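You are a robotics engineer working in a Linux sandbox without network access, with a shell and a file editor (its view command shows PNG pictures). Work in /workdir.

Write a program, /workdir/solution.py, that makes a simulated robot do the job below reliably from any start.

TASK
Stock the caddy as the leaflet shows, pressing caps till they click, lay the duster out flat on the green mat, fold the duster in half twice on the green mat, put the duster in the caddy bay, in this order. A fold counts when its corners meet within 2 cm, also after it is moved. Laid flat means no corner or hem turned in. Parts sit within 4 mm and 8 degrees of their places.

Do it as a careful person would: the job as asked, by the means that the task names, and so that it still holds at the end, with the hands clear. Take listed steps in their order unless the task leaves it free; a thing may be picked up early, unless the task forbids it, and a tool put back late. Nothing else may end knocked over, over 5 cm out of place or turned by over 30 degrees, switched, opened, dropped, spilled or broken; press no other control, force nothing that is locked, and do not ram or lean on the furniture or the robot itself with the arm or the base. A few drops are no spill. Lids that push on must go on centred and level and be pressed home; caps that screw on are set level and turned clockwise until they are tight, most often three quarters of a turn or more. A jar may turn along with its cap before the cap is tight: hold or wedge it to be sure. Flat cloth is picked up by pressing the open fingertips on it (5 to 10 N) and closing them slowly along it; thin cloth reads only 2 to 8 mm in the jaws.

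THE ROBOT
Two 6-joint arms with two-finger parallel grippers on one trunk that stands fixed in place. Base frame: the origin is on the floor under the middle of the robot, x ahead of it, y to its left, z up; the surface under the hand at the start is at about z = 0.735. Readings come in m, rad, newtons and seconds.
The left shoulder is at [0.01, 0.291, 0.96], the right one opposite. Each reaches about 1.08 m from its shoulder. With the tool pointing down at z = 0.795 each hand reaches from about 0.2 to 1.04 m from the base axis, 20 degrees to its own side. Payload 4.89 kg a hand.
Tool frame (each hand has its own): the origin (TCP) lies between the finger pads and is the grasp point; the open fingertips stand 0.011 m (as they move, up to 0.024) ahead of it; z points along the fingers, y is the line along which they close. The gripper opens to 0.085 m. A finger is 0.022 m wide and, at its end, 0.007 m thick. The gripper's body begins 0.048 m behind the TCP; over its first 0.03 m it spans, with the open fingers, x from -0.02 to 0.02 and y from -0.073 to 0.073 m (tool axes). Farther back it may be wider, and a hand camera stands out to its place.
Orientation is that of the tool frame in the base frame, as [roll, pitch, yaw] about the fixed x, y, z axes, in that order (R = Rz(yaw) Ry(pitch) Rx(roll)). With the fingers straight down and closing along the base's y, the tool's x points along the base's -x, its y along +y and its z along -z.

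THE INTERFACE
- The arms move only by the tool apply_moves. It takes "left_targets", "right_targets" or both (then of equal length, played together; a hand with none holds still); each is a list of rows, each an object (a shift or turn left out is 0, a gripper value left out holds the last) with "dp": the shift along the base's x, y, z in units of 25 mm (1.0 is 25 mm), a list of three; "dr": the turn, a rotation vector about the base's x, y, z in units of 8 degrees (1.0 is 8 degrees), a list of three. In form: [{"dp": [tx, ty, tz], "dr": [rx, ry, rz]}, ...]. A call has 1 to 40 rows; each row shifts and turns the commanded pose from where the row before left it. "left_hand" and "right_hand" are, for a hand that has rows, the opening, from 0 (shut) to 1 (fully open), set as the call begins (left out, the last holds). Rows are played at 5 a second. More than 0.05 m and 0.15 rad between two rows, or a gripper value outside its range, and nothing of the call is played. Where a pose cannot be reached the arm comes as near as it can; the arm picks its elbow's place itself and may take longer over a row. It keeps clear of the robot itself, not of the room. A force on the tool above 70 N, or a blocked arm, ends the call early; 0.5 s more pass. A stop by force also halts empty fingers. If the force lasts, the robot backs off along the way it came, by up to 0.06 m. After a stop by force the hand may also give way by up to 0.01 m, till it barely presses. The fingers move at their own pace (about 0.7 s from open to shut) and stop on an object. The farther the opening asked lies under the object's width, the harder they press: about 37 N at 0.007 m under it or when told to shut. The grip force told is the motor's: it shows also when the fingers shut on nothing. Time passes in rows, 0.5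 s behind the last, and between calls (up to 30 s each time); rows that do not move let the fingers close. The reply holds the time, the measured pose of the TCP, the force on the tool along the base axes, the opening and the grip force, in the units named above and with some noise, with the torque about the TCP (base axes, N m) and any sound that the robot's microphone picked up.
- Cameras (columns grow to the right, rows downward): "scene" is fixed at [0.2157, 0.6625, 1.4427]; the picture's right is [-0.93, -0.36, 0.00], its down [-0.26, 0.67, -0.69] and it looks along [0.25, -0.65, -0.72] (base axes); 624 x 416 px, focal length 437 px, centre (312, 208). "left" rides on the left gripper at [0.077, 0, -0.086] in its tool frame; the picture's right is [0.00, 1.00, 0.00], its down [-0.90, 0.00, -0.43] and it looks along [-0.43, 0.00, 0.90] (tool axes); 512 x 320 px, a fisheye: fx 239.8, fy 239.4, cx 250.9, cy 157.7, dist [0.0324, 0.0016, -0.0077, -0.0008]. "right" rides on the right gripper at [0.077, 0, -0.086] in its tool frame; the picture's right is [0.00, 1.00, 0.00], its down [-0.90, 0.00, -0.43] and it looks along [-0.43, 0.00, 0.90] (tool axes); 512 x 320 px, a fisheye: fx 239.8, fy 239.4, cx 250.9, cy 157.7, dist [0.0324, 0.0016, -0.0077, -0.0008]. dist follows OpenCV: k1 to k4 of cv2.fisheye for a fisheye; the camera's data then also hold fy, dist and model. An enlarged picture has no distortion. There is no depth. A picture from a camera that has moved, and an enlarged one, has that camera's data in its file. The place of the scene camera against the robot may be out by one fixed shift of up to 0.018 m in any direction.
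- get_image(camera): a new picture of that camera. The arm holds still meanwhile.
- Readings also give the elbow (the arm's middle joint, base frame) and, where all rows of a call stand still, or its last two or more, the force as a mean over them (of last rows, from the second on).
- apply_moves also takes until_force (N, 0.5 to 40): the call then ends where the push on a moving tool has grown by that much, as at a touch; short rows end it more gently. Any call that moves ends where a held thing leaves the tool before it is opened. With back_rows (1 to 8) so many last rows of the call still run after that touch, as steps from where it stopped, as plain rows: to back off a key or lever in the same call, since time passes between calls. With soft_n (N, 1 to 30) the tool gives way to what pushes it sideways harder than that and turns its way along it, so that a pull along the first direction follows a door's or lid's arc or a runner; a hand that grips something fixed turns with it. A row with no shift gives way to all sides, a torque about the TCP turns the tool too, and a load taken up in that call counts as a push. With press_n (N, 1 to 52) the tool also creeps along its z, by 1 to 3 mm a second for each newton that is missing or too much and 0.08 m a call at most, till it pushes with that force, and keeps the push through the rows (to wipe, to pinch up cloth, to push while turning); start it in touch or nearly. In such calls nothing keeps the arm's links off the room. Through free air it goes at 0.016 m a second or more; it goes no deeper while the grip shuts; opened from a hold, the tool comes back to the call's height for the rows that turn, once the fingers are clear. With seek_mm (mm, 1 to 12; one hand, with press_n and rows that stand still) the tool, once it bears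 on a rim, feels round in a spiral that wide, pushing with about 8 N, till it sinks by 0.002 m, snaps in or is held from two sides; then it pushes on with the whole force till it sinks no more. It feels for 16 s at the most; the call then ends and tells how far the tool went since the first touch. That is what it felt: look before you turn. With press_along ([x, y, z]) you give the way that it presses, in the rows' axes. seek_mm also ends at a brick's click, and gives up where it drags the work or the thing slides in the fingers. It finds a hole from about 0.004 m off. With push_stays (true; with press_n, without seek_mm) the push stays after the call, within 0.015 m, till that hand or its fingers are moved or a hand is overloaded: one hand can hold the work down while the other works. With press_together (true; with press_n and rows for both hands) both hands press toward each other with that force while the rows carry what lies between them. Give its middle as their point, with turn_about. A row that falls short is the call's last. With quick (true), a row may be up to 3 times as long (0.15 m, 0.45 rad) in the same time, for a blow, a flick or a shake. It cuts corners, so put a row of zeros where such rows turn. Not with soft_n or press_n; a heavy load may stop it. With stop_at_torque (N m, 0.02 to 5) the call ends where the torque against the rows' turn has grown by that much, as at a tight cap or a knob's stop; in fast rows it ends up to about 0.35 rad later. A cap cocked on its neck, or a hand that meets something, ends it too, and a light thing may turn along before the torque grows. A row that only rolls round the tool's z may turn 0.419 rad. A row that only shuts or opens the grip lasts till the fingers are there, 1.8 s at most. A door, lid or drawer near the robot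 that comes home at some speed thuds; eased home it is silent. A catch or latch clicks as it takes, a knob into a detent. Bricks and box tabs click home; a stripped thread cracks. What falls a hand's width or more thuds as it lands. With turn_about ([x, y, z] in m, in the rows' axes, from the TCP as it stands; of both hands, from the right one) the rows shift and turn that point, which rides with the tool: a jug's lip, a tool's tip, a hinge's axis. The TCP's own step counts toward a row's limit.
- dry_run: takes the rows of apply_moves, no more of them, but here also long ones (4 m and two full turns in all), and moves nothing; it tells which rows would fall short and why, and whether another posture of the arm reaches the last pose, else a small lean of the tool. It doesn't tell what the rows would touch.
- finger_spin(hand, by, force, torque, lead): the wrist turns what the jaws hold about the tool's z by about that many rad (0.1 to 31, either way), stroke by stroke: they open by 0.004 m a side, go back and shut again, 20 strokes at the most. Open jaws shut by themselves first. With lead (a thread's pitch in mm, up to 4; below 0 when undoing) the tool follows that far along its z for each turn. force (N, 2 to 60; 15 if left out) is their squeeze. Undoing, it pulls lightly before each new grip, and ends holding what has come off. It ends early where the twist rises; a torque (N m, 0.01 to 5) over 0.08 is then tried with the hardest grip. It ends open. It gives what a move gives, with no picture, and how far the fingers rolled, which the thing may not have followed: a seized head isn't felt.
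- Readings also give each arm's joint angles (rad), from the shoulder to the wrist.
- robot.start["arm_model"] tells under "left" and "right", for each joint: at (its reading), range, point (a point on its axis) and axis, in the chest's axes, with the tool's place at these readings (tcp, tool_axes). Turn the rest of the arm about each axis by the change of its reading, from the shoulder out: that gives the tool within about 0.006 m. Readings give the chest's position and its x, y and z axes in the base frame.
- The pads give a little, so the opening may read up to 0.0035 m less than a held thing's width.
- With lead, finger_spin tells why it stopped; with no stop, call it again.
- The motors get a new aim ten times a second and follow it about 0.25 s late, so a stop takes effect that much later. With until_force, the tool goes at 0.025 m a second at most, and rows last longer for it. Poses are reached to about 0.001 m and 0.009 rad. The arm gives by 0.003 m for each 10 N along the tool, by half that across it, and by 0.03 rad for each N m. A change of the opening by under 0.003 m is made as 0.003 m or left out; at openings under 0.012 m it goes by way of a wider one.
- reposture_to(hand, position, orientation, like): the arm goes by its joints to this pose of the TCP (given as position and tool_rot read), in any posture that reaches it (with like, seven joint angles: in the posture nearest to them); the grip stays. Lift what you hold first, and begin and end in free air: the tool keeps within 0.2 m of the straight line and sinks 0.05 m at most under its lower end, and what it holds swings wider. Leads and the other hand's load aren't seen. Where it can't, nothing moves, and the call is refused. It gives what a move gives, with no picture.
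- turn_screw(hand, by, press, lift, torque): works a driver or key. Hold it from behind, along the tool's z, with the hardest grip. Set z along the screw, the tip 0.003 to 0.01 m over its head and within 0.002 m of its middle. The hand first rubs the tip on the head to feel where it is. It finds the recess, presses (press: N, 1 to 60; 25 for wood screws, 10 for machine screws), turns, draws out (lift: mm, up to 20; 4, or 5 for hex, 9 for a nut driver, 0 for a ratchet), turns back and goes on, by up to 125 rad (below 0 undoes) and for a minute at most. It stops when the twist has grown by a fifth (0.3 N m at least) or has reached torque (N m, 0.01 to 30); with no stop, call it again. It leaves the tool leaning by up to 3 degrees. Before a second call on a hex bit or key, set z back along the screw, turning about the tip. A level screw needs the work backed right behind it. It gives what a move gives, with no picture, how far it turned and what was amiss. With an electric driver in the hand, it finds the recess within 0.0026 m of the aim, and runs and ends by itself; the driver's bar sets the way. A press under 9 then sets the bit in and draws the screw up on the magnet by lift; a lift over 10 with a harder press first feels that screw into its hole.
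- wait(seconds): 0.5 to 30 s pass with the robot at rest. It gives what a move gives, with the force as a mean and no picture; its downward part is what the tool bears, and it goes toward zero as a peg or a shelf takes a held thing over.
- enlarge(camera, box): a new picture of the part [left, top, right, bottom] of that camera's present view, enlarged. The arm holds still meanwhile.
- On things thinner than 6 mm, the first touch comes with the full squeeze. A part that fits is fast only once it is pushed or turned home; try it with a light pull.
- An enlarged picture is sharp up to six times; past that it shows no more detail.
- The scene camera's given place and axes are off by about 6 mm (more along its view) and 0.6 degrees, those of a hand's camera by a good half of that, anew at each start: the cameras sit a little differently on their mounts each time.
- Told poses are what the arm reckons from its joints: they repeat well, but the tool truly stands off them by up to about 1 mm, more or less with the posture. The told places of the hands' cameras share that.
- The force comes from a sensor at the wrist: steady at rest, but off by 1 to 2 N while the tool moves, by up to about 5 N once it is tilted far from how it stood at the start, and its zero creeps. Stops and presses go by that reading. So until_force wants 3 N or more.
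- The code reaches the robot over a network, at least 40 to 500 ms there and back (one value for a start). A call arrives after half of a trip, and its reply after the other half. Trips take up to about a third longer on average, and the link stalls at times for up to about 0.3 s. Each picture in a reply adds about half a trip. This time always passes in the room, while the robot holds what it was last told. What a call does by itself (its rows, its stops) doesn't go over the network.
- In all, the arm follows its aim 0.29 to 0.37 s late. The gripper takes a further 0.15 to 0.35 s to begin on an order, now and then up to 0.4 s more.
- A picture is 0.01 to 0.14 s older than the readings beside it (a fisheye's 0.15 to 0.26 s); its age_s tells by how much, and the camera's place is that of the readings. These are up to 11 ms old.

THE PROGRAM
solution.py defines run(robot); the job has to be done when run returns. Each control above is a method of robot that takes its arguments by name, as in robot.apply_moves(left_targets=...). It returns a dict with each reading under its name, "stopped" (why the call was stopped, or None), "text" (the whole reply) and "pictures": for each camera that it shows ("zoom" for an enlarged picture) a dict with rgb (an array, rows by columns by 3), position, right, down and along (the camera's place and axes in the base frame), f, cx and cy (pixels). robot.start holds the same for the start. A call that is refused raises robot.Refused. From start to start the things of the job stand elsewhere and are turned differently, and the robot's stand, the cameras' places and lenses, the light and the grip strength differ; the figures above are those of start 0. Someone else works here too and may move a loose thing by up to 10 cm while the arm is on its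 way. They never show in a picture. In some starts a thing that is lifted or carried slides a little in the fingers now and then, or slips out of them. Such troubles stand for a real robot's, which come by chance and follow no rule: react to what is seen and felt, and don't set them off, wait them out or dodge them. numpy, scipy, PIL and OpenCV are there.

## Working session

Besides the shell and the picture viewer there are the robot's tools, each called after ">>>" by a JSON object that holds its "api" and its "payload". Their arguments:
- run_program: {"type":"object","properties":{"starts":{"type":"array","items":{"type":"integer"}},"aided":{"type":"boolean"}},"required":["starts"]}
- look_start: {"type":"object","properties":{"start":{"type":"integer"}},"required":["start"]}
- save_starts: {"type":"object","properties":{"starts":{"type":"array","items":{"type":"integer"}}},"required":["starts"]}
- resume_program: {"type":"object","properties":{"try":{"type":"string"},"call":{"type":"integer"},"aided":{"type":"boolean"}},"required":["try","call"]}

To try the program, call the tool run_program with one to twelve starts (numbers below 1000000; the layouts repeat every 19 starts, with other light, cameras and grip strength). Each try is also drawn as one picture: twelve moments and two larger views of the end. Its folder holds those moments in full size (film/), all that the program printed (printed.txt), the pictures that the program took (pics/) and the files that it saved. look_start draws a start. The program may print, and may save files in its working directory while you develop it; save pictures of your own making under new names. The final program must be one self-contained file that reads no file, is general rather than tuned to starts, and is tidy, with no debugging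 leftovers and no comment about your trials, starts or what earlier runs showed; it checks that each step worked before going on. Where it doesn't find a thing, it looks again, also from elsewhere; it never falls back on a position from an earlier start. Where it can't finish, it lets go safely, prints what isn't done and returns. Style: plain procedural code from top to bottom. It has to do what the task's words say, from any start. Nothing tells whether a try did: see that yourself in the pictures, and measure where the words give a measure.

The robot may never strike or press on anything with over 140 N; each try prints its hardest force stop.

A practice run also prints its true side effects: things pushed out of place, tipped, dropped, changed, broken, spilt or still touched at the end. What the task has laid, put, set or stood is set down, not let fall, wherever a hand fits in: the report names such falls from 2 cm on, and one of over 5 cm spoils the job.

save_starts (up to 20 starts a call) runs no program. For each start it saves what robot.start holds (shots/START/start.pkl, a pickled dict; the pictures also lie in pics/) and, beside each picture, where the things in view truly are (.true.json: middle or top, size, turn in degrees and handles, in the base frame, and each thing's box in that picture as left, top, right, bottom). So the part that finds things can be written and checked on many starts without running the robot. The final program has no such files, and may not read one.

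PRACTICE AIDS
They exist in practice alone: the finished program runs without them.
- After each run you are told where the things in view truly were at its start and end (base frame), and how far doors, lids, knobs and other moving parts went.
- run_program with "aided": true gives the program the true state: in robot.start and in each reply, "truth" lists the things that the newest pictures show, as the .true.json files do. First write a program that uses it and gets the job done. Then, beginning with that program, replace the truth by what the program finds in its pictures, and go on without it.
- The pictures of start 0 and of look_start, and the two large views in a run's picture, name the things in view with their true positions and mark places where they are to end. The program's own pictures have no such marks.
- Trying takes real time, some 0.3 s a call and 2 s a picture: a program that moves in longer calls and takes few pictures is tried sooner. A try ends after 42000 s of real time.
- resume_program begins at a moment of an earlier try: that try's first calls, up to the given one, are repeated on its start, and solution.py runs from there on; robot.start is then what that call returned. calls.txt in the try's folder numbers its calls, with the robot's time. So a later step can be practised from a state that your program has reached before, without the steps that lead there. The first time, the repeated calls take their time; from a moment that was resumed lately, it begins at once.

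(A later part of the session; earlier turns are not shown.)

```bash
cd /workdir && cat src/p1_base.py
```

```text
"""Stock the cleaning caddy, spread the duster, fold it twice and put it in the caddy bay.

A hand's pose is six numbers: the TCP (x, y, z), the yaw of the tool, and its lean, a level
vector that points where the fingers point and is as long as their angle from straight down.
"""
import cv2
import numpy as np
from scipy import ndimage
from scipy.optimize import least_squares
from scipy.spatial import ConvexHull
from scipy.spatial.transform import Rotation

TABLE = 0.735
OPEN = 0.085
CLEAR = 0.93
UP = np.array([0.0, 0.0, 1.0])
SIDE = {"left": 1, "right": -1}
OTHER = {"left": "right", "right": "left"}
DOWN = np.diag([-1.0, 1.0, -1.0])
LENS = np.array([0.077, 0.0, -0.086])
LENS_AXES = np.array([[0.0, -0.903, -0.43], [1.0, 0.0, 0.0], [0.0, -0.43, 0.903]])

# Hue from and to, in degrees, and the least and most saturation.
PAINTS = {"red": (345, 17, 0.45, 2), "orange": (17, 30, 0.62, 2), "brown": (25, 41, 0.42, 0.75),
          "yellow": (38, 64, 0.55, 2), "green": (78, 122, 0.40, 2), "mat": (112, 160, 0.17, 0.45),
          "teal": (160, 198, 0.25, 2), "blue": (198, 240, 0.20, 2)}

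bot = {}


# ---------------------------------------------------------------- geometry

def heading(angle):
    return np.array([np.cos(angle), np.sin(angle), 0.0])


def bearing(vector):
    return np.arctan2(vector[1], vector[0])


def spin(angle):
    return Rotation.from_rotvec([0.0, 0.0, angle]).as_matrix()


def wrap(angle, period=2 * np.pi):
    return (angle + period / 2) % period - period / 2


def length(vector):
    return np.linalg.norm(vector, axis=-1)


def unit(vector):
    return vector / (length(vector)[..., None] + 1e-12)


def at_height(point, z):
    return np.array([point[0], point[1], z])


def pose(point, yaw=0.0, lean=0.0, toward=None):
    """The fingers lean toward the bearing given, or else away from the hand's camera."""
    way = heading(yaw if toward is None else toward)
    return np.array([*point, yaw, lean * way[0], lean * way[1]])


def shifted(start, shift):
    return start + np.array([*shift, 0.0, 0.0, 0.0])


def raised(where, z):
    return np.array([where[0], where[1], z, *where[3:]])


def tool_axes(where):
    return Rotation.from_rotvec([where[5], -where[4], 0.0]).as_matrix() @ spin(where[3]) @ DOWN


def pose_from(point, axes, near):
    """The pose with these tool axes, its yaw counted so as to lie near the one given."""
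    lean = unit(axes[:2, 2]) * np.arccos(np.clip(-axes[2, 2], -1, 1))
    twist = Rotation.from_rotvec([lean[1], -lean[0], 0.0]).as_matrix().T @ axes @ DOWN
    return np.array([*point, near + wrap(bearing(twist[:, 0]) - near), *lean])


def carried(where, point, goal, turn):
    """The pose at which a point that rides with the tool is at the goal, after a turn by that rotation vector."""
    turning = Rotation.from_rotvec(turn).as_matrix()
    return pose_from(goal + turning @ (where[:3] - point), turning @ tool_axes(where), where[3] + turn[2])


def fingertips(where):
    return where[:3] + 0.024 * tool_axes(where)[:, 2]


def on_tips(point, yaw, lean):
    """The pose at which the shut fingertips are at the point."""
    where = np.array([0.0, 0.0, 0.0, yaw, lean[0], lean[1]])
    return shifted(where, point - fingertips(where))


# ---------------------------------------------------------------- readings and moves

def here(hand):
    now = bot["now"]
    axes = Rotation.from_euler("xyz", now[hand + "_tool_rot"]).as_matrix()
    joints = now[hand + "_joint angles"]
    return pose_from(now[hand + "_position"], axes, SIDE[hand] * (joints[6] - joints[0]))


def gap(hand):
    return bot["now"][hand + "_gripper_width"]


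def force(hand):
    return np.array(bot["now"][hand + "_force"])


def easy_yaw(hand, point):
    """The yaw at which the wrist stands in the middle of its range."""
    reach = point[:2] - shoulder(hand)[:2]
    return bearing(reach) + SIDE[hand] * np.arcsin(min(1.0, 0.13 / length(reach)))


def wrist_spared(hand, where, turn):
    """The grip, or the same one with the hand half a turn round if its wrist would come to its end during the turn."""
    off = where[3] + turn / 2 - easy_yaw(hand, where)
    if abs(off) + abs(turn) / 2 < 2.5 or abs(off) < np.pi / 2:
        return where
    return np.array([*where[:3], where[3] - np.pi * np.sign(off), *where[4:]])


def rows_through(start, path):
    rows = []
    for before, after in zip([start, *path], path):
        turn = Rotation.from_matrix(tool_axes(after) @ tool_axes(before).T).as_rotvec()
        rows.append({"dp": ((after[:3] - before[:3]) / 0.025).tolist(),
                     "dr": (turn / np.radians(8)).tolist()})
    return rows


def play(paths, jaws=None, **options):
    """Run the hands through lists of poses; returns why they were stopped, or None."""
    rows = {hand: rows_through(here(hand), path) for hand, path in paths.items()}
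    for hand, opening in (jaws or {}).items():
        options[hand + "_hand"] = float(np.clip(opening / OPEN, 0, 1))
    count = len(next(iter(rows.values())))
    calls = -(-count // 40)
    for k in range(calls):
        part = slice(k * count // calls, (k + 1) * count // calls)
        targets = {hand + "_targets": rows[hand][part] for hand in rows}
        bot["now"] = bot["robot"].apply_moves(**targets, **options)
        bot["clicks"] += sum(line.startswith("heard") and ("snap" in line or "click" in line)
                             for line in bot["now"]["text"].splitlines())
        stopped = bot["now"]["stopped"]
        if stopped and ("passed its limit" in stopped or "blocked" in stopped):
            raise RuntimeError("an arm ran into something")
        if stopped:
            return stopped
    return None


def line(starts, goals, step=0.045, turn=0.13, ease=0.0):
    """Straight paths of equal length; ease, up to 1, softens their start and end."""
    need = max(max(length(goals[h][:3] - starts[h][:3]) / step,
                   (abs(goals[h][3] - starts[h][3]) + length(goals[h][4:] - starts[h][4:])) / turn)
               for h in goals)
    count = max(1, int(np.ceil(need * (1 + ease))))
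    share = np.arange(1, count + 1) / count
    share = share - ease * np.sin(2 * np.pi * share) / (2 * np.pi)
    return {h: [starts[h] + s * (goals[h] - starts[h]) for s in share] for h in goals}


def route(stops, **pace):
    """One path through several sets of goals."""
    starts = {hand: here(hand) for hand in stops[0]}
    paths = {hand: [] for hand in starts}
    for goals in stops:
        for hand, part in line(starts, goals, **pace).items():
            paths[hand] += part
        starts = goals
    return paths


def move(*stops, jaws=None, **pace):
    """Go through the goals; False if something left the fingers on the way."""
    if play(route(stops, **pace), jaws):
        return False
    for _ in range(2):
        if max(length(here(hand)[:3] - goal[:3]) for hand, goal in stops[-1].items()) < 0.015:
            return True
        play(route(stops[-1:], step=0.02))
    raise RuntimeError("a hand can't get to where it is needed")


def short_hands(*stops):
    paths = route(stops, step=0.25, turn=0.6)
    targets = {hand + "_targets": rows_through(here(hand), paths[hand]) for hand in paths}
    text = bot["robot"].dry_run(**targets)["text"]
    if "every row is in reach" in text:
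        return []
    return [hand for hand in paths if hand + " hand would" in text] or list(paths)


def reachable(*stops):
    return not short_hands(*stops)


def shoulder(hand):
    return np.array([0.06, 0.42 * SIDE[hand], 0.96])


def eased(hand, where, level_pads):
    """The pose leaning a little more, so that a far wrist comes nearer and one at the body moves off."""
    wrist = where[:3] - 0.26 * tool_axes(where)[:, 2]
    change = np.zeros(3)
    if length(wrist - shoulder(hand)) > 0.80:
        change = unit(at_height(wrist - shoulder(hand), 0.0))
    elif wrist[0] < 0.36:
        change = heading(np.pi)
    if level_pads:
        change = heading(where[3]) * np.sign(change @ heading(where[3]))
    return on_tips(fingertips(where), where[3], where[4:] + 0.1 * change[:2])


def within_reach(*stops, level_pads=False):
    """The goals, with the hands leaning as they must to get there; None if no lean will do."""
    for _ in range(5 if level_pads else 9):
        short = short_hands(*stops)
        if not short:
            return stops
        stops = [{hand: eased(hand, where, level_pads) if hand in short else where for hand, where in goals.items()}
                 for goals in stops]
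    return None


def stay(hands, rows=2, jaws=None, **options):
    return play({hand: [here(hand)] * rows for hand in hands}, jaws, **options)


def set_jaws(jaws):
    stay(list(jaws), 2, jaws)


def feel(goals, newtons, step=0.005):
    """Creep toward the goals; True if something was met on the way."""
    return play(route([goals], step=step), until_force=newtons) is not None


def parked(hand):
    return pose([0.46, 0.50 * SIDE[hand] + 0.08, 1.10])


def park(*hands):
    """Rise clear of everything on the table, then go aside."""
    hands = [hand for hand in hands if length(here(hand) - parked(hand)) > 0.03]
    if hands:
        move({hand: raised(here(hand), max(0.95, here(hand)[2])) for hand in hands}, {hand: parked(hand) for hand in hands})


# ---------------------------------------------------------------- cameras

def corrected(view, mount):
    """The view with its camera shifted and turned by mount, in the tool's axes."""
    told = np.array([view["right"], view["down"], view["along"]]).T
    return dict(view, origin=view["position"] + view["tool"] @ mount[:3],
                axes=Rotation.from_rotvec(view["tool"] @ mount[3:]).as_matrix() @ told)


def project(view, points):
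    x, y, z = np.moveaxis((points - view["origin"]) @ view["axes"], -1, 0)
    if view.get("model") != "fisheye":
        z = np.maximum(z, 1e-4)
        return np.stack([view["cx"] + view["f"] * x / z, view["cy"] + view["f"] * y / z], -1)
    off = np.hypot(x, y) + 1e-12
    angle = np.arctan2(off, z)
    scale = angle * np.polyval([*view["dist"][::-1], 1.0], angle ** 2) / off
    return np.stack([view["cx"] + view["f"] * x * scale, view["cy"] + view["fy"] * y * scale], -1)


def look(hand, point, size):
    """An enlarged picture of a field of that size round the point."""
    where = here(hand)
    axes = tool_axes(where)
    lens = dict(bot["lens"][hand], origin=where[:3] + axes @ LENS, axes=axes @ LENS_AXES)
    half = min(158.0, lens["f"] * np.arctan(size / 2 / length(point - lens["origin"])))
    u, v = np.clip(project(lens, point), half, np.array([512, 320]) - half)
    box = [float(edge) for edge in (u - half, v - half, u + half, v + half)]
    picture = bot["robot"].enlarge(camera=hand, box=box)["pictures"]["zoom"]
    view = dict(picture, tool=axes, size=size, colour=picture["rgb"].astype(np.float32) * bot["balance"][hand])
    log_view(view)
    return corrected(view, bot["mount"][hand])


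def viewpoint(point, distance, yaw=0.0, slant=0.0, toward=None):
    """The pose from which the camera sees the point clear of the fingers, at that slant from above."""
    where = pose([0.0, 0.0, 0.0], yaw, slant, toward)
    where[4:] -= 0.15 * heading(yaw)[:2]
    where[:3] = point - tool_axes(where) @ (LENS + distance * np.array([-np.sin(0.15), 0.0, np.cos(0.15)]))
    return where


def go_and_face(hand, point, distance, yaw=0.0, slant=0.0, toward=None):
    """Rise, and go to that viewpoint or one like it that is in reach."""
    risen = raised(here(hand), max(CLEAR, here(hand)[2]))
    goals = [viewpoint(point, distance, yaw + turn, slant * share, toward)
             for share in (1.0, 0.6) for turn in (0.0, 0.7, -0.7, 1.4, -1.4)]
    goals += [viewpoint(point, distance, yaw, slant + more) for more in (0.3, 0.6)]
    goal = next((goal for goal in goals if reachable({hand: risen}, {hand: goal})), None)
    if goal is not None:
        move({hand: risen}, {hand: goal})
        stay([hand], 1)


def look_from(hand, point, distance, yaw=0.0, slant=0.0, toward=None, field=0.74):
    """A picture from that viewpoint; field is its size as a share of the distance."""
    go_and_face(hand, point, distance, yaw, slant, toward)
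    return look(hand, point, field * distance)


def sample(image, pixels):
    pixels = pixels.astype(np.float32)
    return cv2.remap(image, pixels[..., 0], pixels[..., 1], cv2.INTER_LINEAR)


def plan_view(view, centre, half, z, cell=0.001):
    """The picture laid out on a level plane: its colours, and the place of each cell."""
    steps = np.arange(half, -half, -cell)
    x, y = np.meshgrid(centre[0] + steps, centre[1] + steps, indexing="ij")
    places = np.stack([x, y, np.full_like(x, z)], -1)
    return sample(view["colour"], project(view, places)), places


def tint(colour):
    """Hue in degrees, saturation from 0 to 1, and brightness."""
    soft = cv2.GaussianBlur(colour, (3, 3), 0)
    return np.moveaxis(cv2.cvtColor(soft, cv2.COLOR_RGB2HSV), -1, 0)


def paint(colour, name):
    hue, saturation, brightness = tint(colour)
    if name == "black":
        return brightness < 0.3 * np.percentile(brightness, 90)
    hue_from, hue_to, least, most = PAINTS[name]
    return ((hue - hue_from) % 360 < (hue_to - hue_from) % 360) & (least < saturation) & (saturation < most) & (brightness > 20)


def largest(mask):
    labels, count = ndimage.label(mask)
    if count == 0:
        return mask
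    return labels == 1 + np.argmax(np.bincount(labels.ravel())[1:])


def on_level(view, pixel, z):
    """Where the line of sight through a pixel meets that height."""
    ray = view["axes"] @ [pixel[0] - view["cx"], pixel[1] - view["cy"], view["f"]]
    return view["origin"] + ray * (z - view["origin"][2]) / min(ray[2], -1e-6)
```

```bash
cd /workdir && sed -n 1,330p src/p2_parts.py
```

```text
# ---------------------------------------------------------------- shapes of the rigid things

def turned(*pieces):
    """A round thing as convex pieces, each given by its paint and its (height, radius) steps in mm."""
    circle = np.array([heading(k * np.pi / 12) for k in range(24)])
    return [(name, np.vstack([r * circle + z * UP for z, r in steps]) / 1000) for name, *steps in pieces]


def block(xs, ys, zs):
    return np.array([[x, y, z] for x in xs for y in ys for z in zs]) / 1000


# lead: how far it slides into its place. grip and waist: where to hold it standing and lying.
PARTS = {
    "bottle": dict(socket=0, lead=0.014, grip=0.058, waist=0.040, width=0.034, shape=turned(
        (None, (0, 17), (22, 17)), ("teal", (22, 17), (60, 17)), (None, (60, 17), (68, 17), (72.5, 13)),
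        ("black", (72.5, 6.5), (82, 6.3), (88, 5)))),
    "bottle cap": dict(socket=0, lead=0.016, onto="bottle", seat=0.0725, grip=0.028, waist=0.0125, width=0.027, shape=turned(
        ("teal", (0, 13.3), (21.5, 13.3), (25, 11.5)))),
    "tube": dict(socket=1, lead=0.014, grip=0.055, waist=0.033, width=0.028, shape=turned(
        (None, (0, 14), (23, 14)), ("red", (23, 14), (50, 14)), (None, (50, 14), (57, 14)),
        (None, (57, 11.5), (64, 11.5), (70, 9)))),
    "tube cap": dict(socket=1, lead=0.013, onto="tube", seat=0.057, grip=0.027, waist=0.010, width=0.031, shape=turned(
        ("red", (0, 15.4), (18.5, 15.4), (20, 14.5)))),
    "brush": dict(socket=2, lead=0.014, grip=0.071, waist=0.024, width=0.021, shape=turned(
        ("brown", (0, 11), (39, 11)), ("brown", (39, 11), (42, 14), (45, 14)), (None, (45, 10.3), (56.5, 10.3)),
        ("black", (56.5, 10.2), (70, 10.2), (79, 9.3)))),
    "brush cap": dict(socket=2, lead=0.035, onto="brush", seat=0.045, grip=0.036, waist=0.020, width=0.028, shape=turned(
        ("green", (0, 14), (37.5, 14), (40, 12.5)))),
    "blower": dict(socket=3, lead=0.014, grip=0.061, waist=0.046, width=0.042, shape=turned(
        ("orange", (0, 13.3), (18, 13.3)),
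        ("orange", (18, 13.3), (27, 18.5), (37, 21), (46, 21.5), (56, 19.8), (66, 15), (72.5, 4.5)),
        ("black", (72.5, 4.3), (104, 2)))),
}

# The caddy's own axes start under the middle of the bay, with x toward the sockets.
SOCKETS = np.array([[125.7, 74.0, 6.0], [125.7, 26.0, 6.0], [125.7, -18.2, 6.0], [125.7, -68.3, 6.0]]) / 1000
CADDY = [("blue", block((-101, 101), (-101, 101), (0, 24.8))), ("blue", block((101, 150), (-101, 101), (0, 5))),
         *[("blue", turned((None, (0, radius), (14, radius)))[0][1] + socket)
           for socket, radius in zip(SOCKETS, (21, 18, 15, 17.5))]]

# Ways in which a fit may shift and turn a thing.
SHIFT_X, SHIFT_Y, SHIFT_Z, TURN_X, TURN_Y, TURN_Z = np.eye(6)


# ---------------------------------------------------------------- fitting shapes to pictures

def thing(shape, place, axes):
    return {"shape": shape, "place": np.array(place, float), "axes": axes}


def nudged(item, change):
    return thing(item["shape"], item["place"] + change[:3], Rotation.from_rotvec(change[3:]).as_matrix() @ item["axes"])


def point_of(item, own):
    return item["place"] + own @ item["axes"].T


def paints_of(item):
    return sorted({name for name, _ in item["shape"] if name})


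def mask_of(view, name):
    """Where the picture shows that paint; the lettering on the labels is filled in."""
    if name not in view:
        view[name] = paint(view["colour"], name)
        if name in ("teal", "red"):
            across = 1 + 2 * round(0.0012 * len(view[name]) / view["size"])
            brush = cv2.getStructuringElement(cv2.MORPH_ELLIPSE, (across, across))
            view[name] = cv2.morphologyEx(view[name].astype(np.uint8), cv2.MORPH_CLOSE, brush) > 0
    return view[name]


def beyond(view, item, name, pixels):
    """How far, in mm, each pixel lies outside what the thing would show of that paint."""
    eye = (view["origin"] - item["place"]) @ item["axes"][:, 2]
    outside = np.full(len(pixels), 1e3)
    for own_name, points in sorted(item["shape"], key=lambda piece: -abs(piece[1][:, 2].mean() - eye)):
        sides = ConvexHull(project(view, point_of(item, points))).equations
        off = (pixels @ sides[:, :2].T + sides[:, 2]).max(1)
        outside = np.minimum(outside, off) if own_name == name else np.maximum(outside, -off)
    depth = (point_of(item, item["shape"][-1][1].mean(0) / 2) - view["origin"]) @ view["axes"][:, 2]
    return outside * 1000 * depth / view["f"]


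def borders(view, item, within):
    """For each of the thing's paints, the pixels on that paint's border close to where it is expected."""
    found = []
    for name in paints_of(item):
        mask = mask_of(view, name)
        border = ndimage.binary_dilation(mask) & ~ndimage.binary_erosion(mask, border_value=1)
        pixels = np.argwhere(border)[:, ::-1].astype(float)
        pixels = pixels[np.abs(beyond(view, item, name, pixels)) < within]
        found.append((name, pixels[::1 + len(pixels) // 300]))
    return found


def fit(views, item, freedoms, reach=8.0):
    """Move the thing, in the ways that it is free to, until its outlines lie on those in the pictures."""
    ways = np.array(freedoms) * [1e-3, 1e-3, 1e-3, 0.02, 0.02, 0.02]
    for within in (reach, reach / 2.5, reach / 6):
        seen = [(view, *border) for view in views for border in borders(view, item, within)]

        def misses(amounts):
            moved = nudged(item, amounts @ ways)
            return np.concatenate([0.05 * amounts, *(beyond(view, moved, name, pixels) for view, name, pixels in seen)])

        best = least_squares(misses, np.zeros(len(ways)), loss="cauchy", f_scale=within / 4, max_nfev=12)
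        item = nudged(item, best.x @ ways)
    return item


def pixels_round(view, item):
    corners = project(view, point_of(item, np.vstack([points for _, points in item["shape"]])))
    low, high = corners.min(0), corners.max(0)
    return np.stack(np.meshgrid(*np.linspace(1.2 * low - 0.2 * high, 1.2 * high - 0.2 * low, 48).T), -1).reshape(-1, 2)


def likeness(views, item):
    """From 0 to 1, how well the pictures show the thing at that place."""
    common = either = 0
    for view in views:
        pixels = pixels_round(view, item)
        for name in paints_of(item):
            painted = sample(mask_of(view, name).astype(np.uint8), pixels[None])[0] > 0
            off = beyond(view, item, name, pixels)
            common += (painted & (off < 0)).sum()
            either += ((off < 0) | (painted & (off < 5))).sum()
    return common / max(either, 1)


def floor_at(point):
    """The height of the table, or of the bay's floor if the point is over it."""
    caddy = bot["caddy"]
    own = (point - caddy["place"]) @ caddy["axes"]
    return caddy["place"][2] + 0.006 if np.abs(own[:2]).max() < 0.096 else TABLE


def lying_axes(way):
    return np.array([-UP, heading(way + np.pi / 2), heading(way)]).T


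def lies(item):
    return abs(item["axes"][2, 2]) < 0.7


def middle_of(item):
    return point_of(item, item["shape"][-1][1][:, 2].max() / 2 * UP)


def refit(views, item, reach=8.0):
    """The part fitted anew where it rests, with its likeness."""
    item = fit(views, item, [SHIFT_X, SHIFT_Y, TURN_Z] if lies(item) else [SHIFT_X, SHIFT_Y], reach)
    return dict(item, likeness=likeness(views, item))


def centred_on(view, item, name, pixel):
    """The thing slid along the table until what it shows of that paint is centred on the pixel."""
    pixels = pixels_round(view, item)
    shown = pixels[beyond(view, item, name, pixels) < 0.5]
    if len(shown) == 0:
        return item
    z = middle_of(item)[2]
    return dict(item, place=item["place"] + on_level(view, pixel, z) - on_level(view, shown.mean(0), z))


def sightings(views, name):
    """Every patch of the part's paint in the first view, taken as that part standing and as that part lying."""
    view, shape = views[0], PARTS[name]["shape"]
    main = next(paint_name for paint_name, _ in shape if paint_name)
    height, radius = shape[-1][1][:, 2].max(), max(points[:, 0].max() for _, points in shape)
    labels, count = ndimage.label(ndimage.binary_closing(mask_of(view, main), iterations=3))
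    found = []
    for k in range(1, count + 1):
        pixels = np.argwhere(labels == k)[:, ::-1]
        spot = on_level(view, pixels.mean(0), TABLE + height / 2)
        if not 0.6e-4 < len(pixels) * (length(spot - view["origin"]) / view["f"]) ** 2 < 35e-4:
            continue
        foot = at_height(spot, floor_at(spot))
        guesses = [thing(shape, foot + radius * UP - height / 2 * heading(way), lying_axes(way))
                   for way in np.arange(12) * np.pi / 6]
        upright, *fallen = [centred_on(view, item, main, pixels.mean(0)) for item in [thing(shape, foot, np.eye(3)), *guesses]]
        found += [refit(views, upright), refit(views, max(fallen, key=lambda item: likeness(views, item)))]
    return found


# ---------------------------------------------------------------- finding the caddy and the parts

def locate_caddy(hand):
    """Look for the caddy from high up; its lettering tells which end is the bay."""
    for x, y in ((0.48, -0.05), (0.50, -0.25), (0.50, 0.15), (0.65, -0.10)):
        spot = np.array([x, y, TABLE])
        colour, places = plan_view(look_from(hand, spot, 0.55, 0.0, 0.15, field=1.5), spot, 0.33, TABLE + 0.015, 0.003)
        blue = largest(ndimage.binary_opening(paint(colour, "blue"), iterations=2))
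        if blue.sum() < 1000:
            continue
        spot = places[blue].mean(0)
        view = look_from(hand, spot, 0.48, easy_yaw(hand, spot), 0.1)
        colour, places = plan_view(view, spot, 0.22, TABLE + 0.02, 0.002)
        blue = largest(ndimage.binary_opening(paint(colour, "blue"), iterations=2))
        if blue.sum() < 5000:
            continue
        centre, sides, angle = cv2.minAreaRect((places[blue][:, :2] * 1000).astype(np.float32))
        way = np.radians(angle) + (np.pi / 2 if sides[1] > sides[0] else 0.0)
        ends = [thing(CADDY, at_height(np.array(centre) / 1000, TABLE + 0.001) - 0.0245 * heading(w), spin(w))
                for w in (way, way + np.pi)]
        letters = np.array([[[u, v, 0.006] for u in np.arange(-0.01, 0.01, 0.001) for v in np.arange(-0.03, 0.03, 0.001)]])
        caddy = min(ends, key=lambda end: sample(mask_of(view, "blue").astype(np.uint8),
                                                 project(view, point_of(end, letters))).sum())
        caddy = fit([view], caddy, [SHIFT_X, SHIFT_Y, TURN_Z], 16.0)
        log("caddy", caddy["place"].round(4), likeness([view], caddy))
        if likeness([view], caddy) > 0.75:
            bot["caddy"] = caddy
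            return view
    raise RuntimeError("the caddy is not to be seen")


def calibrate(hand):
    """Find the camera's colour cast, and how it sits on the hand, from several looks at the caddy."""
    views = [locate_caddy(hand)]
    blue = np.median(views[0]["colour"][mask_of(views[0], "blue")], axis=0)
    bot["balance"][hand] = (np.array([0.737, 1.0, 1.328]) * blue[1] / blue).astype(np.float32)
    caddy = bot["caddy"]
    for swing, aside in ((-1.4, 0.06), (-0.4, -0.07), (0.4, 0.07), (1.4, -0.06)):
        yaw = easy_yaw(hand, caddy["place"]) + swing
        spot = point_of(caddy, np.array([0.025, 0.0, 0.0])) + aside * heading(yaw + np.pi / 2) - 0.03 * heading(yaw)
        views.append(look_from(hand, spot, 0.30, yaw, 0.25, field=1.5))
    spread = np.array([0.003] * 3 + [0.006] * 3 + [0.02, 0.02, 0.0, 0.008, 0.008, 0.2])
    change = np.zeros(12)
    for within in (14.0, 5.0, 2.0):
        seen = [borders(corrected(view, change[:6]), nudged(caddy, change[6:]), within)[0][1] for view in views]

        def misses(amounts):
            moved = nudged(caddy, (amounts * spread)[6:])
            return np.concatenate([0.3 * amounts, *(beyond(corrected(view, (amounts * spread)[:6]), moved, "blue", pixels)
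                                                    for view, pixels in zip(views, seen))])

        best = least_squares(misses, change / np.maximum(spread, 1e-9), loss="cauchy", f_scale=within / 4, max_nfev=15)
        change = best.x * spread
    log("calibrated", hand, (change * 1000).round(1), np.median(np.abs(best.fun)).round(2))
    bot["mount"][hand], bot["caddy"] = change[:6], nudged(caddy, change[6:])


def track_caddy():
    """Look at the caddy and fit it anew; False if the picture's blue does not keep to its outline."""
    view = look("right", bot["caddy"]["place"], 0.40)
    caddy = fit([view], bot["caddy"], [SHIFT_X, SHIFT_Y, TURN_Z], 10.0)
    pixels = np.argwhere(largest(mask_of(view, "blue")))[::17, ::-1].astype(float)
    if len(pixels) < 200:
        return False
    off = beyond(view, caddy, "blue", pixels)
    log("track", ((caddy["place"] - bot["caddy"]["place"]) * 1000).round(1), (off > 2).mean().round(3), (np.abs(off) < 2).mean().round(3))
    if (off > 2).mean() > 0.015 or (np.abs(off) < 2).mean() < 0.01:
        return False
    bot["caddy"] = caddy
    return True


def socket_point(name, height=0.0):
    return point_of(bot["caddy"], SOCKETS[PARTS[name]["socket"]] + height * UP)


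def inspect(name, spot):
    """Look at a spot from aslant and from above; the part if it is there, and the view from above."""
    yaw = easy_yaw("right", spot)
    views = [look_from("right", spot, 0.30, yaw, 0.5, field=0.5), look_from("right", spot, 0.33, yaw)]
    rivals = [other for other in PARTS if PARTS[other]["socket"] == PARTS[name]["socket"] and other not in bot["stocked"]]
    found = [(item["likeness"] - 0.02 * lies(item), other, item) for other in rivals for item in sightings(views, other)
             if length((middle_of(item) - spot)[:2]) < 0.035]
    log("inspect", name, [(other, lies(item), round(merit, 2)) for merit, other, item in found])
    merit, other, item = max(found, key=lambda entry: entry[0], default=(0.0, None, None))
    return (item, views[1]) if other == name and merit > 0.5 else None


def find(name, guess=None):
    """Find a loose part: at the guess, then in the pictures at hand, then in new ones from all round."""
    found = guess is not None and inspect(name, guess)
    if found:
        return found
    lookouts = [(0.55, -0.30, 0.3), (0.38, -0.16, 1.2), (0.72, -0.16, 0.6), (0.72, -0.46, 0.0), (0.38, -0.46, -0.9),
                (0.55, -0.30, -1.2), (0.52, 0.05, 0.9), (0.35, -0.30, 2.0), (0.78, -0.30, 0.3), (0.55, -0.62, -0.5),
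                (0.52, 0.25, 1.0), (0.55, -0.10, 2.0)]
    views, tried = list(bot["survey"]), []
    for lookout in [None, *lookouts]:
        if lookout:
            views = [look_from("right", np.array([*lookout[:2], 0.76]), 0.50, lookout[2], 0.55, field=0.85)]
            bot["survey"] = bot["survey"][-5:] + views
        seen = [(item["likeness"] * (0.55 if lies(item) and name != "brush cap" else 1.0), middle_of(item))
                for view in views for item in sightings([view], name)]
        for merit, spot in sorted(seen, key=lambda entry: -entry[0]):
            taken = tried + [socket_point(other, 0.04) for other in bot["stocked"]]
            if merit < 0.35 or any(length((spot - other)[:2]) < 0.025 for other in taken):
                continue
            tried.append(spot)
            found = spot[0] > 0.15 and length(spot[:2] - [0.06, -0.42]) < 0.92 and inspect(name, spot)
            if found:
                return found
    raise RuntimeError(f"the {name} is not to be found")


def clutter(view, centre, item=None):
    """A blurred plan of what stands round the centre, leaving out the given part."""
    colour, places = plan_view(view, centre, 0.42, TABLE + 0.01, 0.003)
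    _, saturation, brightness = tint(colour)
    level = np.log(brightness + 10)
    edges = ndimage.maximum_filter(level, 3) - ndimage.minimum_filter(level, 3) > 0.25
    mat = ndimage.binary_dilation(paint(colour, "mat"), iterations=2)
    seen = ndimage.binary_erosion(brightness > 0, iterations=3)
    busy = (edges | (saturation > 0.45) | paint(colour, "blue") | paint(colour, "black")) & ~mat & seen
    if item:
        whole = dict(item, shape=[("any", points) for _, points in item["shape"]])
        busy &= beyond(view, whole, "any", project(view, places).reshape(-1, 2)).reshape(busy.shape) > 7
    log_picture("clutter", colour * (1 - 0.6 * busy[..., None]))
    return ndimage.gaussian_filter(busy + 0.2 * ~seen, 2.5), places[0, 0]


# The gripper's knuckles, body and camera, in the tool's axes.
HAND = np.vstack([block((-20, 0, 20), range(-70, 71, 14), (-48, -70)), block(range(40, 101, 15), (-22, 0, 22), (-66, -95)),
                  block(range(-40, 41, 20), range(-40, 41, 20), range(-95, -230, -25))])


def crowding(plan, where, opening):
    """How much of the clutter lies under the low parts of a hand at that pose."""
    busy, corner = plan
    reach = opening * 500
    fingers = block((-11, 0, 11), (-reach - 10, -reach, reach, reach + 10), (20, 0, -20))
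    points = where[:3] + np.vstack([fingers, HAND]) @ tool_axes(where).T
    lowness = np.clip((TABLE + 0.13 - points[:, 2]) / 0.1, 0, 1) ** 2 + 0.1 * (points[:, 2] < TABLE + 0.125)
    return lowness @ ndimage.map_coordinates(busy, ((corner - points)[:, :2] / 0.003).T, order=1, cval=0.2)
```

```bash
cd /workdir && sed -n 331,620p src/p2_parts.py
```

```text
# ---------------------------------------------------------------- stocking the caddy

def grip_on(name, item, yaw, lean):
    if lies(item):
        return pose(point_of(item, PARTS[name]["waist"] * UP) + 0.015 * UP, yaw, lean)
    return pose(at_height(item["place"], floor_at(item["place"]) + PARTS[name]["grip"]), yaw, lean)


def way_to_grip(name, item, plan, opening):
    """The least crowded yaw that is in reach, with a lean where the upright hand does not get there."""
    easy = easy_yaw("right", item["place"])
    turns = np.arange(-2.2, 2.21, 0.2)
    if lies(item):
        turns = [turn for turn in wrap(bearing(item["axes"][:, 2]) - easy + np.array([0.0, np.pi])) if abs(turn) < 2.7]
    outward = unit(at_height(item["place"] - [0.06, -0.42, 0.0], 0.0)) * (1 if length(item["place"][:2]) > 0.6 else -1)
    for slant in (0.0, 0.25, 0.45):
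        ways = [(easy + turn, slant * np.sign(heading(easy + turn) @ outward)) for turn in turns
                if lies(item) or not slant or abs(heading(easy + turn) @ outward) > 0.7]
        ways.sort(key=lambda way: crowding(plan, grip_on(name, item, *way), opening) + 0.05 * abs(way[0] - easy))
        for way in ways[:6]:
            if reachable(*({"right": shifted(grip_on(name, item, *way), rise * UP)} for rise in (0.14, 0.07, 0.0))):
                return way
    raise RuntimeError(f"the {name} is out of reach")


def grasp(name, item, plan):
    """Close the right hand on the part from above and lift it; returns how it sits in the tool's axes."""
    part = PARTS[name]
    opening = min(OPEN, part["width"] + 0.026)
    yaw, lean = way_to_grip(name, item, plan, opening)
    move({"right": raised(grip_on(name, item, yaw, lean), 0.90)}, jaws={"right": opening})
    stay(["right"], 1)
    item = refit([look("right", middle_of(item), 0.13)], item)
    log("hover", name, round(item["likeness"], 2), "yaw", round(yaw, 1), lean, "crowd", round(crowding(plan, grip_on(name, item, yaw, lean), opening), 2))
    log_error(name, item)
    if item["likeness"] < 0.5:
        return None
    if lies(item):
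        yaw += wrap(bearing(item["axes"][:, 2]) - yaw, np.pi)
    goal = grip_on(name, item, yaw, lean)
    move({"right": raised(goal, goal[2] + (0.9 - goal[2]) * 0.7)}, step=0.02)
    there = not feel({"right": goal}, 5) and refit([look("right", middle_of(item), 0.12)], item)
    log("down", there and (round(there["likeness"], 2), ((there["place"] - item["place"]) * 1000).round(1)))
    if there and there["likeness"] > 0.45 and length(there["place"] - item["place"]) < 0.004:
        set_jaws({"right": part["width"] - 0.008})
        log("gripped", gap("right"), bot["now"]["right_grip_force"])
        if holds_part() and gap("right") < part["width"] + 0.004:
            start = here("right")
            axes = tool_axes(start)
            own = thing(item["shape"], (item["place"] - start[:3]) @ axes * [1, 0, 1], axes.T @ item["axes"])
            kept = move({"right": shifted(start, 0.02 * UP)}, {"right": shifted(start, 0.135 * UP)}, step=0.03)
            return own if kept else None
    set_jaws({"right": opening})
    move({"right": raised(here("right"), CLEAR)})
    return None


def holds_part():
    return bot["now"]["right_grip_force"] > 4 and gap("right") > 0.012


def in_hand(own, where=None):
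    where = here("right") if where is None else where
    axes = tool_axes(where)
    return thing(own["shape"], where[:3] + axes @ own["place"], axes @ own["axes"])


def check_hold(name, own):
    """Look whether the held part has slid or swung between the pads; how it sits now, or None if that is unclear."""
    held, start = in_hand(own), here("right")
    axes = tool_axes(start)
    view = look("right", middle_of(held), 0.12)
    swing = [*np.cross(axes[:, 1], held["place"] - start[:3]) * 20, *axes[:, 1]]
    best, merit = held, likeness([view], held) + 0.04
    for freedoms, doubt in (([-SHIFT_Z], 0.0), ([-SHIFT_Z, swing], 0.08)):
        fitted = fit([view], held, freedoms, 10.0)
        log("hold", round(likeness([view], held), 2), round(likeness([view], fitted), 2), ((middle_of(fitted) - middle_of(held)) @ axes * 1000).round(1), np.degrees(Rotation.from_matrix(fitted["axes"] @ held["axes"].T).as_rotvec() @ axes[:, 1]).round(1), gap("right"))
        if likeness([view], fitted) - doubt > merit:
            best, merit = fitted, likeness([view], fitted)
    log_held(name, held)
    if merit < 0.52:
        return None
    return thing(own["shape"], (best["place"] - start[:3]) @ axes, axes.T @ best["axes"])


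def pose_to_set(own, point, yaw):
    """The pose at which the held part stands upright with its foot at the point."""
    axis = own["axes"][:, 2]
    where = pose([0.0, 0.0, 0.0], yaw, np.arctan2(-axis[0], -axis[2]))
    where[:3] = point - in_hand(own, where)["place"]
    return where


def release(width):
    set_jaws({"right": width + 0.016})
    start = here("right")
    move({"right": shifted(start, 0.05 * UP)}, {"right": raised(start, CLEAR)}, step=0.03)


def clear_spots():
    """Free places, each with a yaw, for turning a part over; the freest first."""
    spots = []
    for centre in np.array([[0.50, -0.25, TABLE], [0.48, 0.12, TABLE]]):
        plan = clutter(look_from("right", centre, 0.58, 0.0, field=1.2), centre)
        for x in np.arange(-0.12, 0.16, 0.03):
            for y in np.arange(-0.15, 0.16, 0.03):
                for yaw in np.arange(-1.5, 2.0, 0.5):
                    spot = centre + [x, y, 0.025]
                    crowd = sum(crowding(plan, pose(spot, yaw, lean), width)
                                for lean, width in ((-0.8, 0.0), (0.0, OPEN), (0.8, 0.04)))
                    spots.append((crowd + 0.1 * length(spot - centre), spot, yaw))
        spots.sort(key=lambda entry: entry[0])
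        log("spots", [(round(c, 2), p.round(2), y) for c, p, y in spots[:2]])
        if spots[0][0] < 0.05:
            break
    return [(spot, yaw) for _, spot, yaw in spots[:40]]


def set_aside(name, own, spots, turn_over):
    """Set the held part down in a free place; to turn it over, grip it again aslant and give it a quarter turn."""
    part = PARTS[name]
    sense = -1 if own["axes"][0, 2] > 0.7 else 1

    def leaning(spot, yaw, lean):
        where = pose([0.0, 0.0, 0.0], yaw, sense * lean * np.pi / 4)
        where[:3] = spot - 0.015 * tool_axes(where)[:, 2]
        return {"right": where}

    for spot, yaw in spots:
        if reachable(leaning(spot + 0.15 * UP, yaw, 0), leaning(spot, yaw, -1), leaning(spot + 0.05 * UP, yaw, 1)):
            break
    else:
        raise RuntimeError(f"there is no room to set the {name} down")
    if not move({"right": pose(at_height(spot, 0.90), yaw)}, {"right": pose(spot + 0.075 * UP, yaw)}):
        return spot
    feel({"right": pose(at_height(spot, TABLE + 0.02), yaw)}, 4)
    spot = at_height(spot, TABLE + max(0.018, part["width"] / 2 + 0.003))
    log("laid", spot.round(4), force("right"), sense)
    set_jaws({"right": part["width"] + 0.008})
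    if turn_over and not play(route([leaning(spot, yaw, -k / 4) for k in range(1, 5)], turn=0.1), until_force=10):
        set_jaws({"right": part["width"] - 0.008})
        log("regrip", gap("right"))
        aloft = at_height(spot, TABLE + part["waist"] + 0.025)
        if move(*(leaning(aloft, yaw, k / 2) for k in range(-2, 3)), turn=0.1):
            feel(leaning(at_height(spot, TABLE + 0.008), yaw, 1), 4)
        log("stood", here("right")[2].round(4), force("right"))
    set_jaws({"right": part["width"] + 0.02})
    move({"right": shifted(here("right"), 0.06 * UP - 0.04 * tool_axes(here("right"))[:, 2])},
         {"right": pose(at_height(spot, CLEAR), yaw)}, step=0.03)
    return spot


def open_end_first(item):
    """The lying cap with its axis pointing away from the end that shows the dark bore."""
    middle, easy = middle_of(item), easy_yaw("right", item["place"])
    flipped = thing(item["shape"], 2 * middle - item["place"], spin(np.pi) @ item["axes"])
    best = (0.0, item)
    for facing, other in ((item, flipped), (flipped, item)):
        toward = bearing(facing["axes"][:, 2])
        if best[0] > 0.8 or not reachable({"right": viewpoint(middle, 0.3, easy, 0.6, toward)}):
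            continue
        view = look_from("right", middle, 0.3, easy, 0.6, toward, 0.35)
        facing = refit([view], facing)
        disc = np.array([[[x, y, 0.0] for x in (-0.004, -0.002, 0.0, 0.002) for y in (-0.003, 0.0, 0.003)]])
        end, side = [np.median(sample(view["colour"], project(view, points)).max(-1))
                     for points in (point_of(facing, disc), middle + 0.013 * UP + disc)]
        log("end", round(facing["likeness"], 2), round(end / side, 2))
        best = max(best, (facing["likeness"], facing if end < 0.52 * side else other), key=lambda entry: entry[0])
    return best[1]


def pick_up(name, guess):
    """Get the part into the right hand, upright; returns how it sits there."""
    for _ in range(8):
        item, view = find(name, guess)
        guess = middle_of(item)
        plan = clutter(view, guess, item)
        if lies(item) and "onto" in PARTS[name]:
            item = open_end_first(item)
        spots = clear_spots() if lies(item) else None
        own = grasp(name, item, plan)
        if own and spots:
            guess = set_aside(name, own, spots, True)
        elif own:
            return own
    raise RuntimeError(f"the {name} can't be picked up")


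def row_yaw():
    """A yaw at which the fingers close across the row of sockets."""
    easy = easy_yaw("right", bot["caddy"]["place"])
    return easy + wrap(bearing(bot["caddy"]["axes"][:, 1]) - easy, np.pi)


def hover_over_socket(name, own):
    """Carry the part over its socket and see where the caddy is now; False if the part is lost on the way."""
    for _ in range(3):
        start = here("right")
        over = pose_to_set(own, at_height(socket_point(name), 0.875), row_yaw())
        if not move({"right": shifted(start, UP * max(0.0, over[2] - start[2]))}, {"right": over}, ease=0.3):
            return False
        stay(["right"], 1)
        if track_caddy():
            return True
        locate_caddy("right")
    raise RuntimeError("the caddy can't be made out")


def put_in(name, own):
    """Set the held part into its socket, or the held cap onto its part; False if it is lost or won't go in."""
    part = PARTS[name]
    seat = part.get("seat", 0.0)
    for aside in ((0.0, 0.0), (0.0, 0.0), (0.003, 0.0), (-0.003, 0.0), (0.0, 0.003), (0.0, -0.003)):
        own = hover_over_socket(name, own) and check_hold(name, own)
        if not own:
            return False
        log_caddy(name)
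        goal = pose_to_set(own, socket_point(name, seat) + spin(row_yaw()) @ [*aside, 0.0], row_yaw())
        if not move({"right": shifted(goal, (part["lead"] + 0.012) * UP)}, step=0.03):
            return False
        feel({"right": shifted(goal, -0.004 * UP)}, 4)
        log("touch", ((here("right") - goal)[:3] * 1000).round(1), force("right"))
        for _ in range(5):
            before = here("right")[2]
            if before - goal[2] < 0.002 or not holds_part():
                break
            stay(["right"], 4, press_n=10, soft_n=1, press_along=[0.0, 0.0, -1.0])
            log("ease", ((here("right") - goal)[:3] * 1000).round(1), force("right"))
            if before - here("right")[2] < 0.0003:
                break
        if not holds_part():
            return False
        if here("right")[2] - goal[2] < 0.45 * part["lead"]:
            release(part["width"])
            return True
    return False


def press_cap(name):
    """Push on the cap's top with the shut fingertips, harder each time, until it clicks."""
    top = pose(socket_point(name, PARTS[name]["seat"] + PARTS[name]["shape"][-1][1][:, 2].max() + 0.024), row_yaw())
    move({"right": shifted(top, 0.05 * UP)}, {"right": shifted(top, 0.014 * UP)}, jaws={"right": 0.006}, step=0.03)
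    clicks = bot["clicks"]
    feel({"right": shifted(top, -0.006 * UP)}, 4)
    for newtons in (25, 35, 45, 52, 52):
        stay(["right"], 5, press_n=newtons)
        log("press", newtons, ((here("right") - top)[:3] * 1000).round(1), force("right"))
        if bot["clicks"] > clicks or here("right")[2] < top[2] - 0.005:
            break
    move({"right": shifted(here("right"), 0.05 * UP)}, step=0.03)


def in_place(name):
    """Look across the row of sockets: does the part stand in its place?"""
    part = PARTS[name]
    easy = easy_yaw("right", bot["caddy"]["place"])
    across = easy + wrap(bearing(bot["caddy"]["axes"][:, 0]) - easy, np.pi)
    go_and_face("right", socket_point(name, 0.04), 0.30, across, 0.5)
    if not track_caddy():
        locate_caddy("right")
        go_and_face("right", socket_point(name, 0.04), 0.30, across, 0.5)
    expected = thing(part["shape"], socket_point(name, part.get("seat", 0.0)), bot["caddy"]["axes"])
    view = look("right", middle_of(expected), 0.14)
    seen = refit([view], expected)
    log("in place?", name, round(seen["likeness"], 2), ((seen["place"] - expected["place"]) * 1000).round(1))
    return seen["likeness"] > 0.5 and length(seen["place"] - expected["place"]) < 0.004


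def stock_caddy():
    for name, part in PARTS.items():
        guess = None
        for _ in range(8):
            own = pick_up(name, guess)
            clicks = bot["clicks"]
            if put_in(name, own) and in_place(name):
                break
            guess = set_aside(name, own, clear_spots(), "onto" in part) if holds_part() else None
        else:
            raise RuntimeError(f"the {name} won't go into its place")
        for _ in range(3 if "onto" in part else 0):
            press_cap(name)
            log("CLICKS", bot["clicks"] - clicks)
            if bot["clicks"] > clicks or not in_place(name):
                break
        if "onto" in part and bot["clicks"] == clicks:
            print(f"not done: the {name} did not click")
        bot["stocked"].append(name)
        log_placed(name)
```

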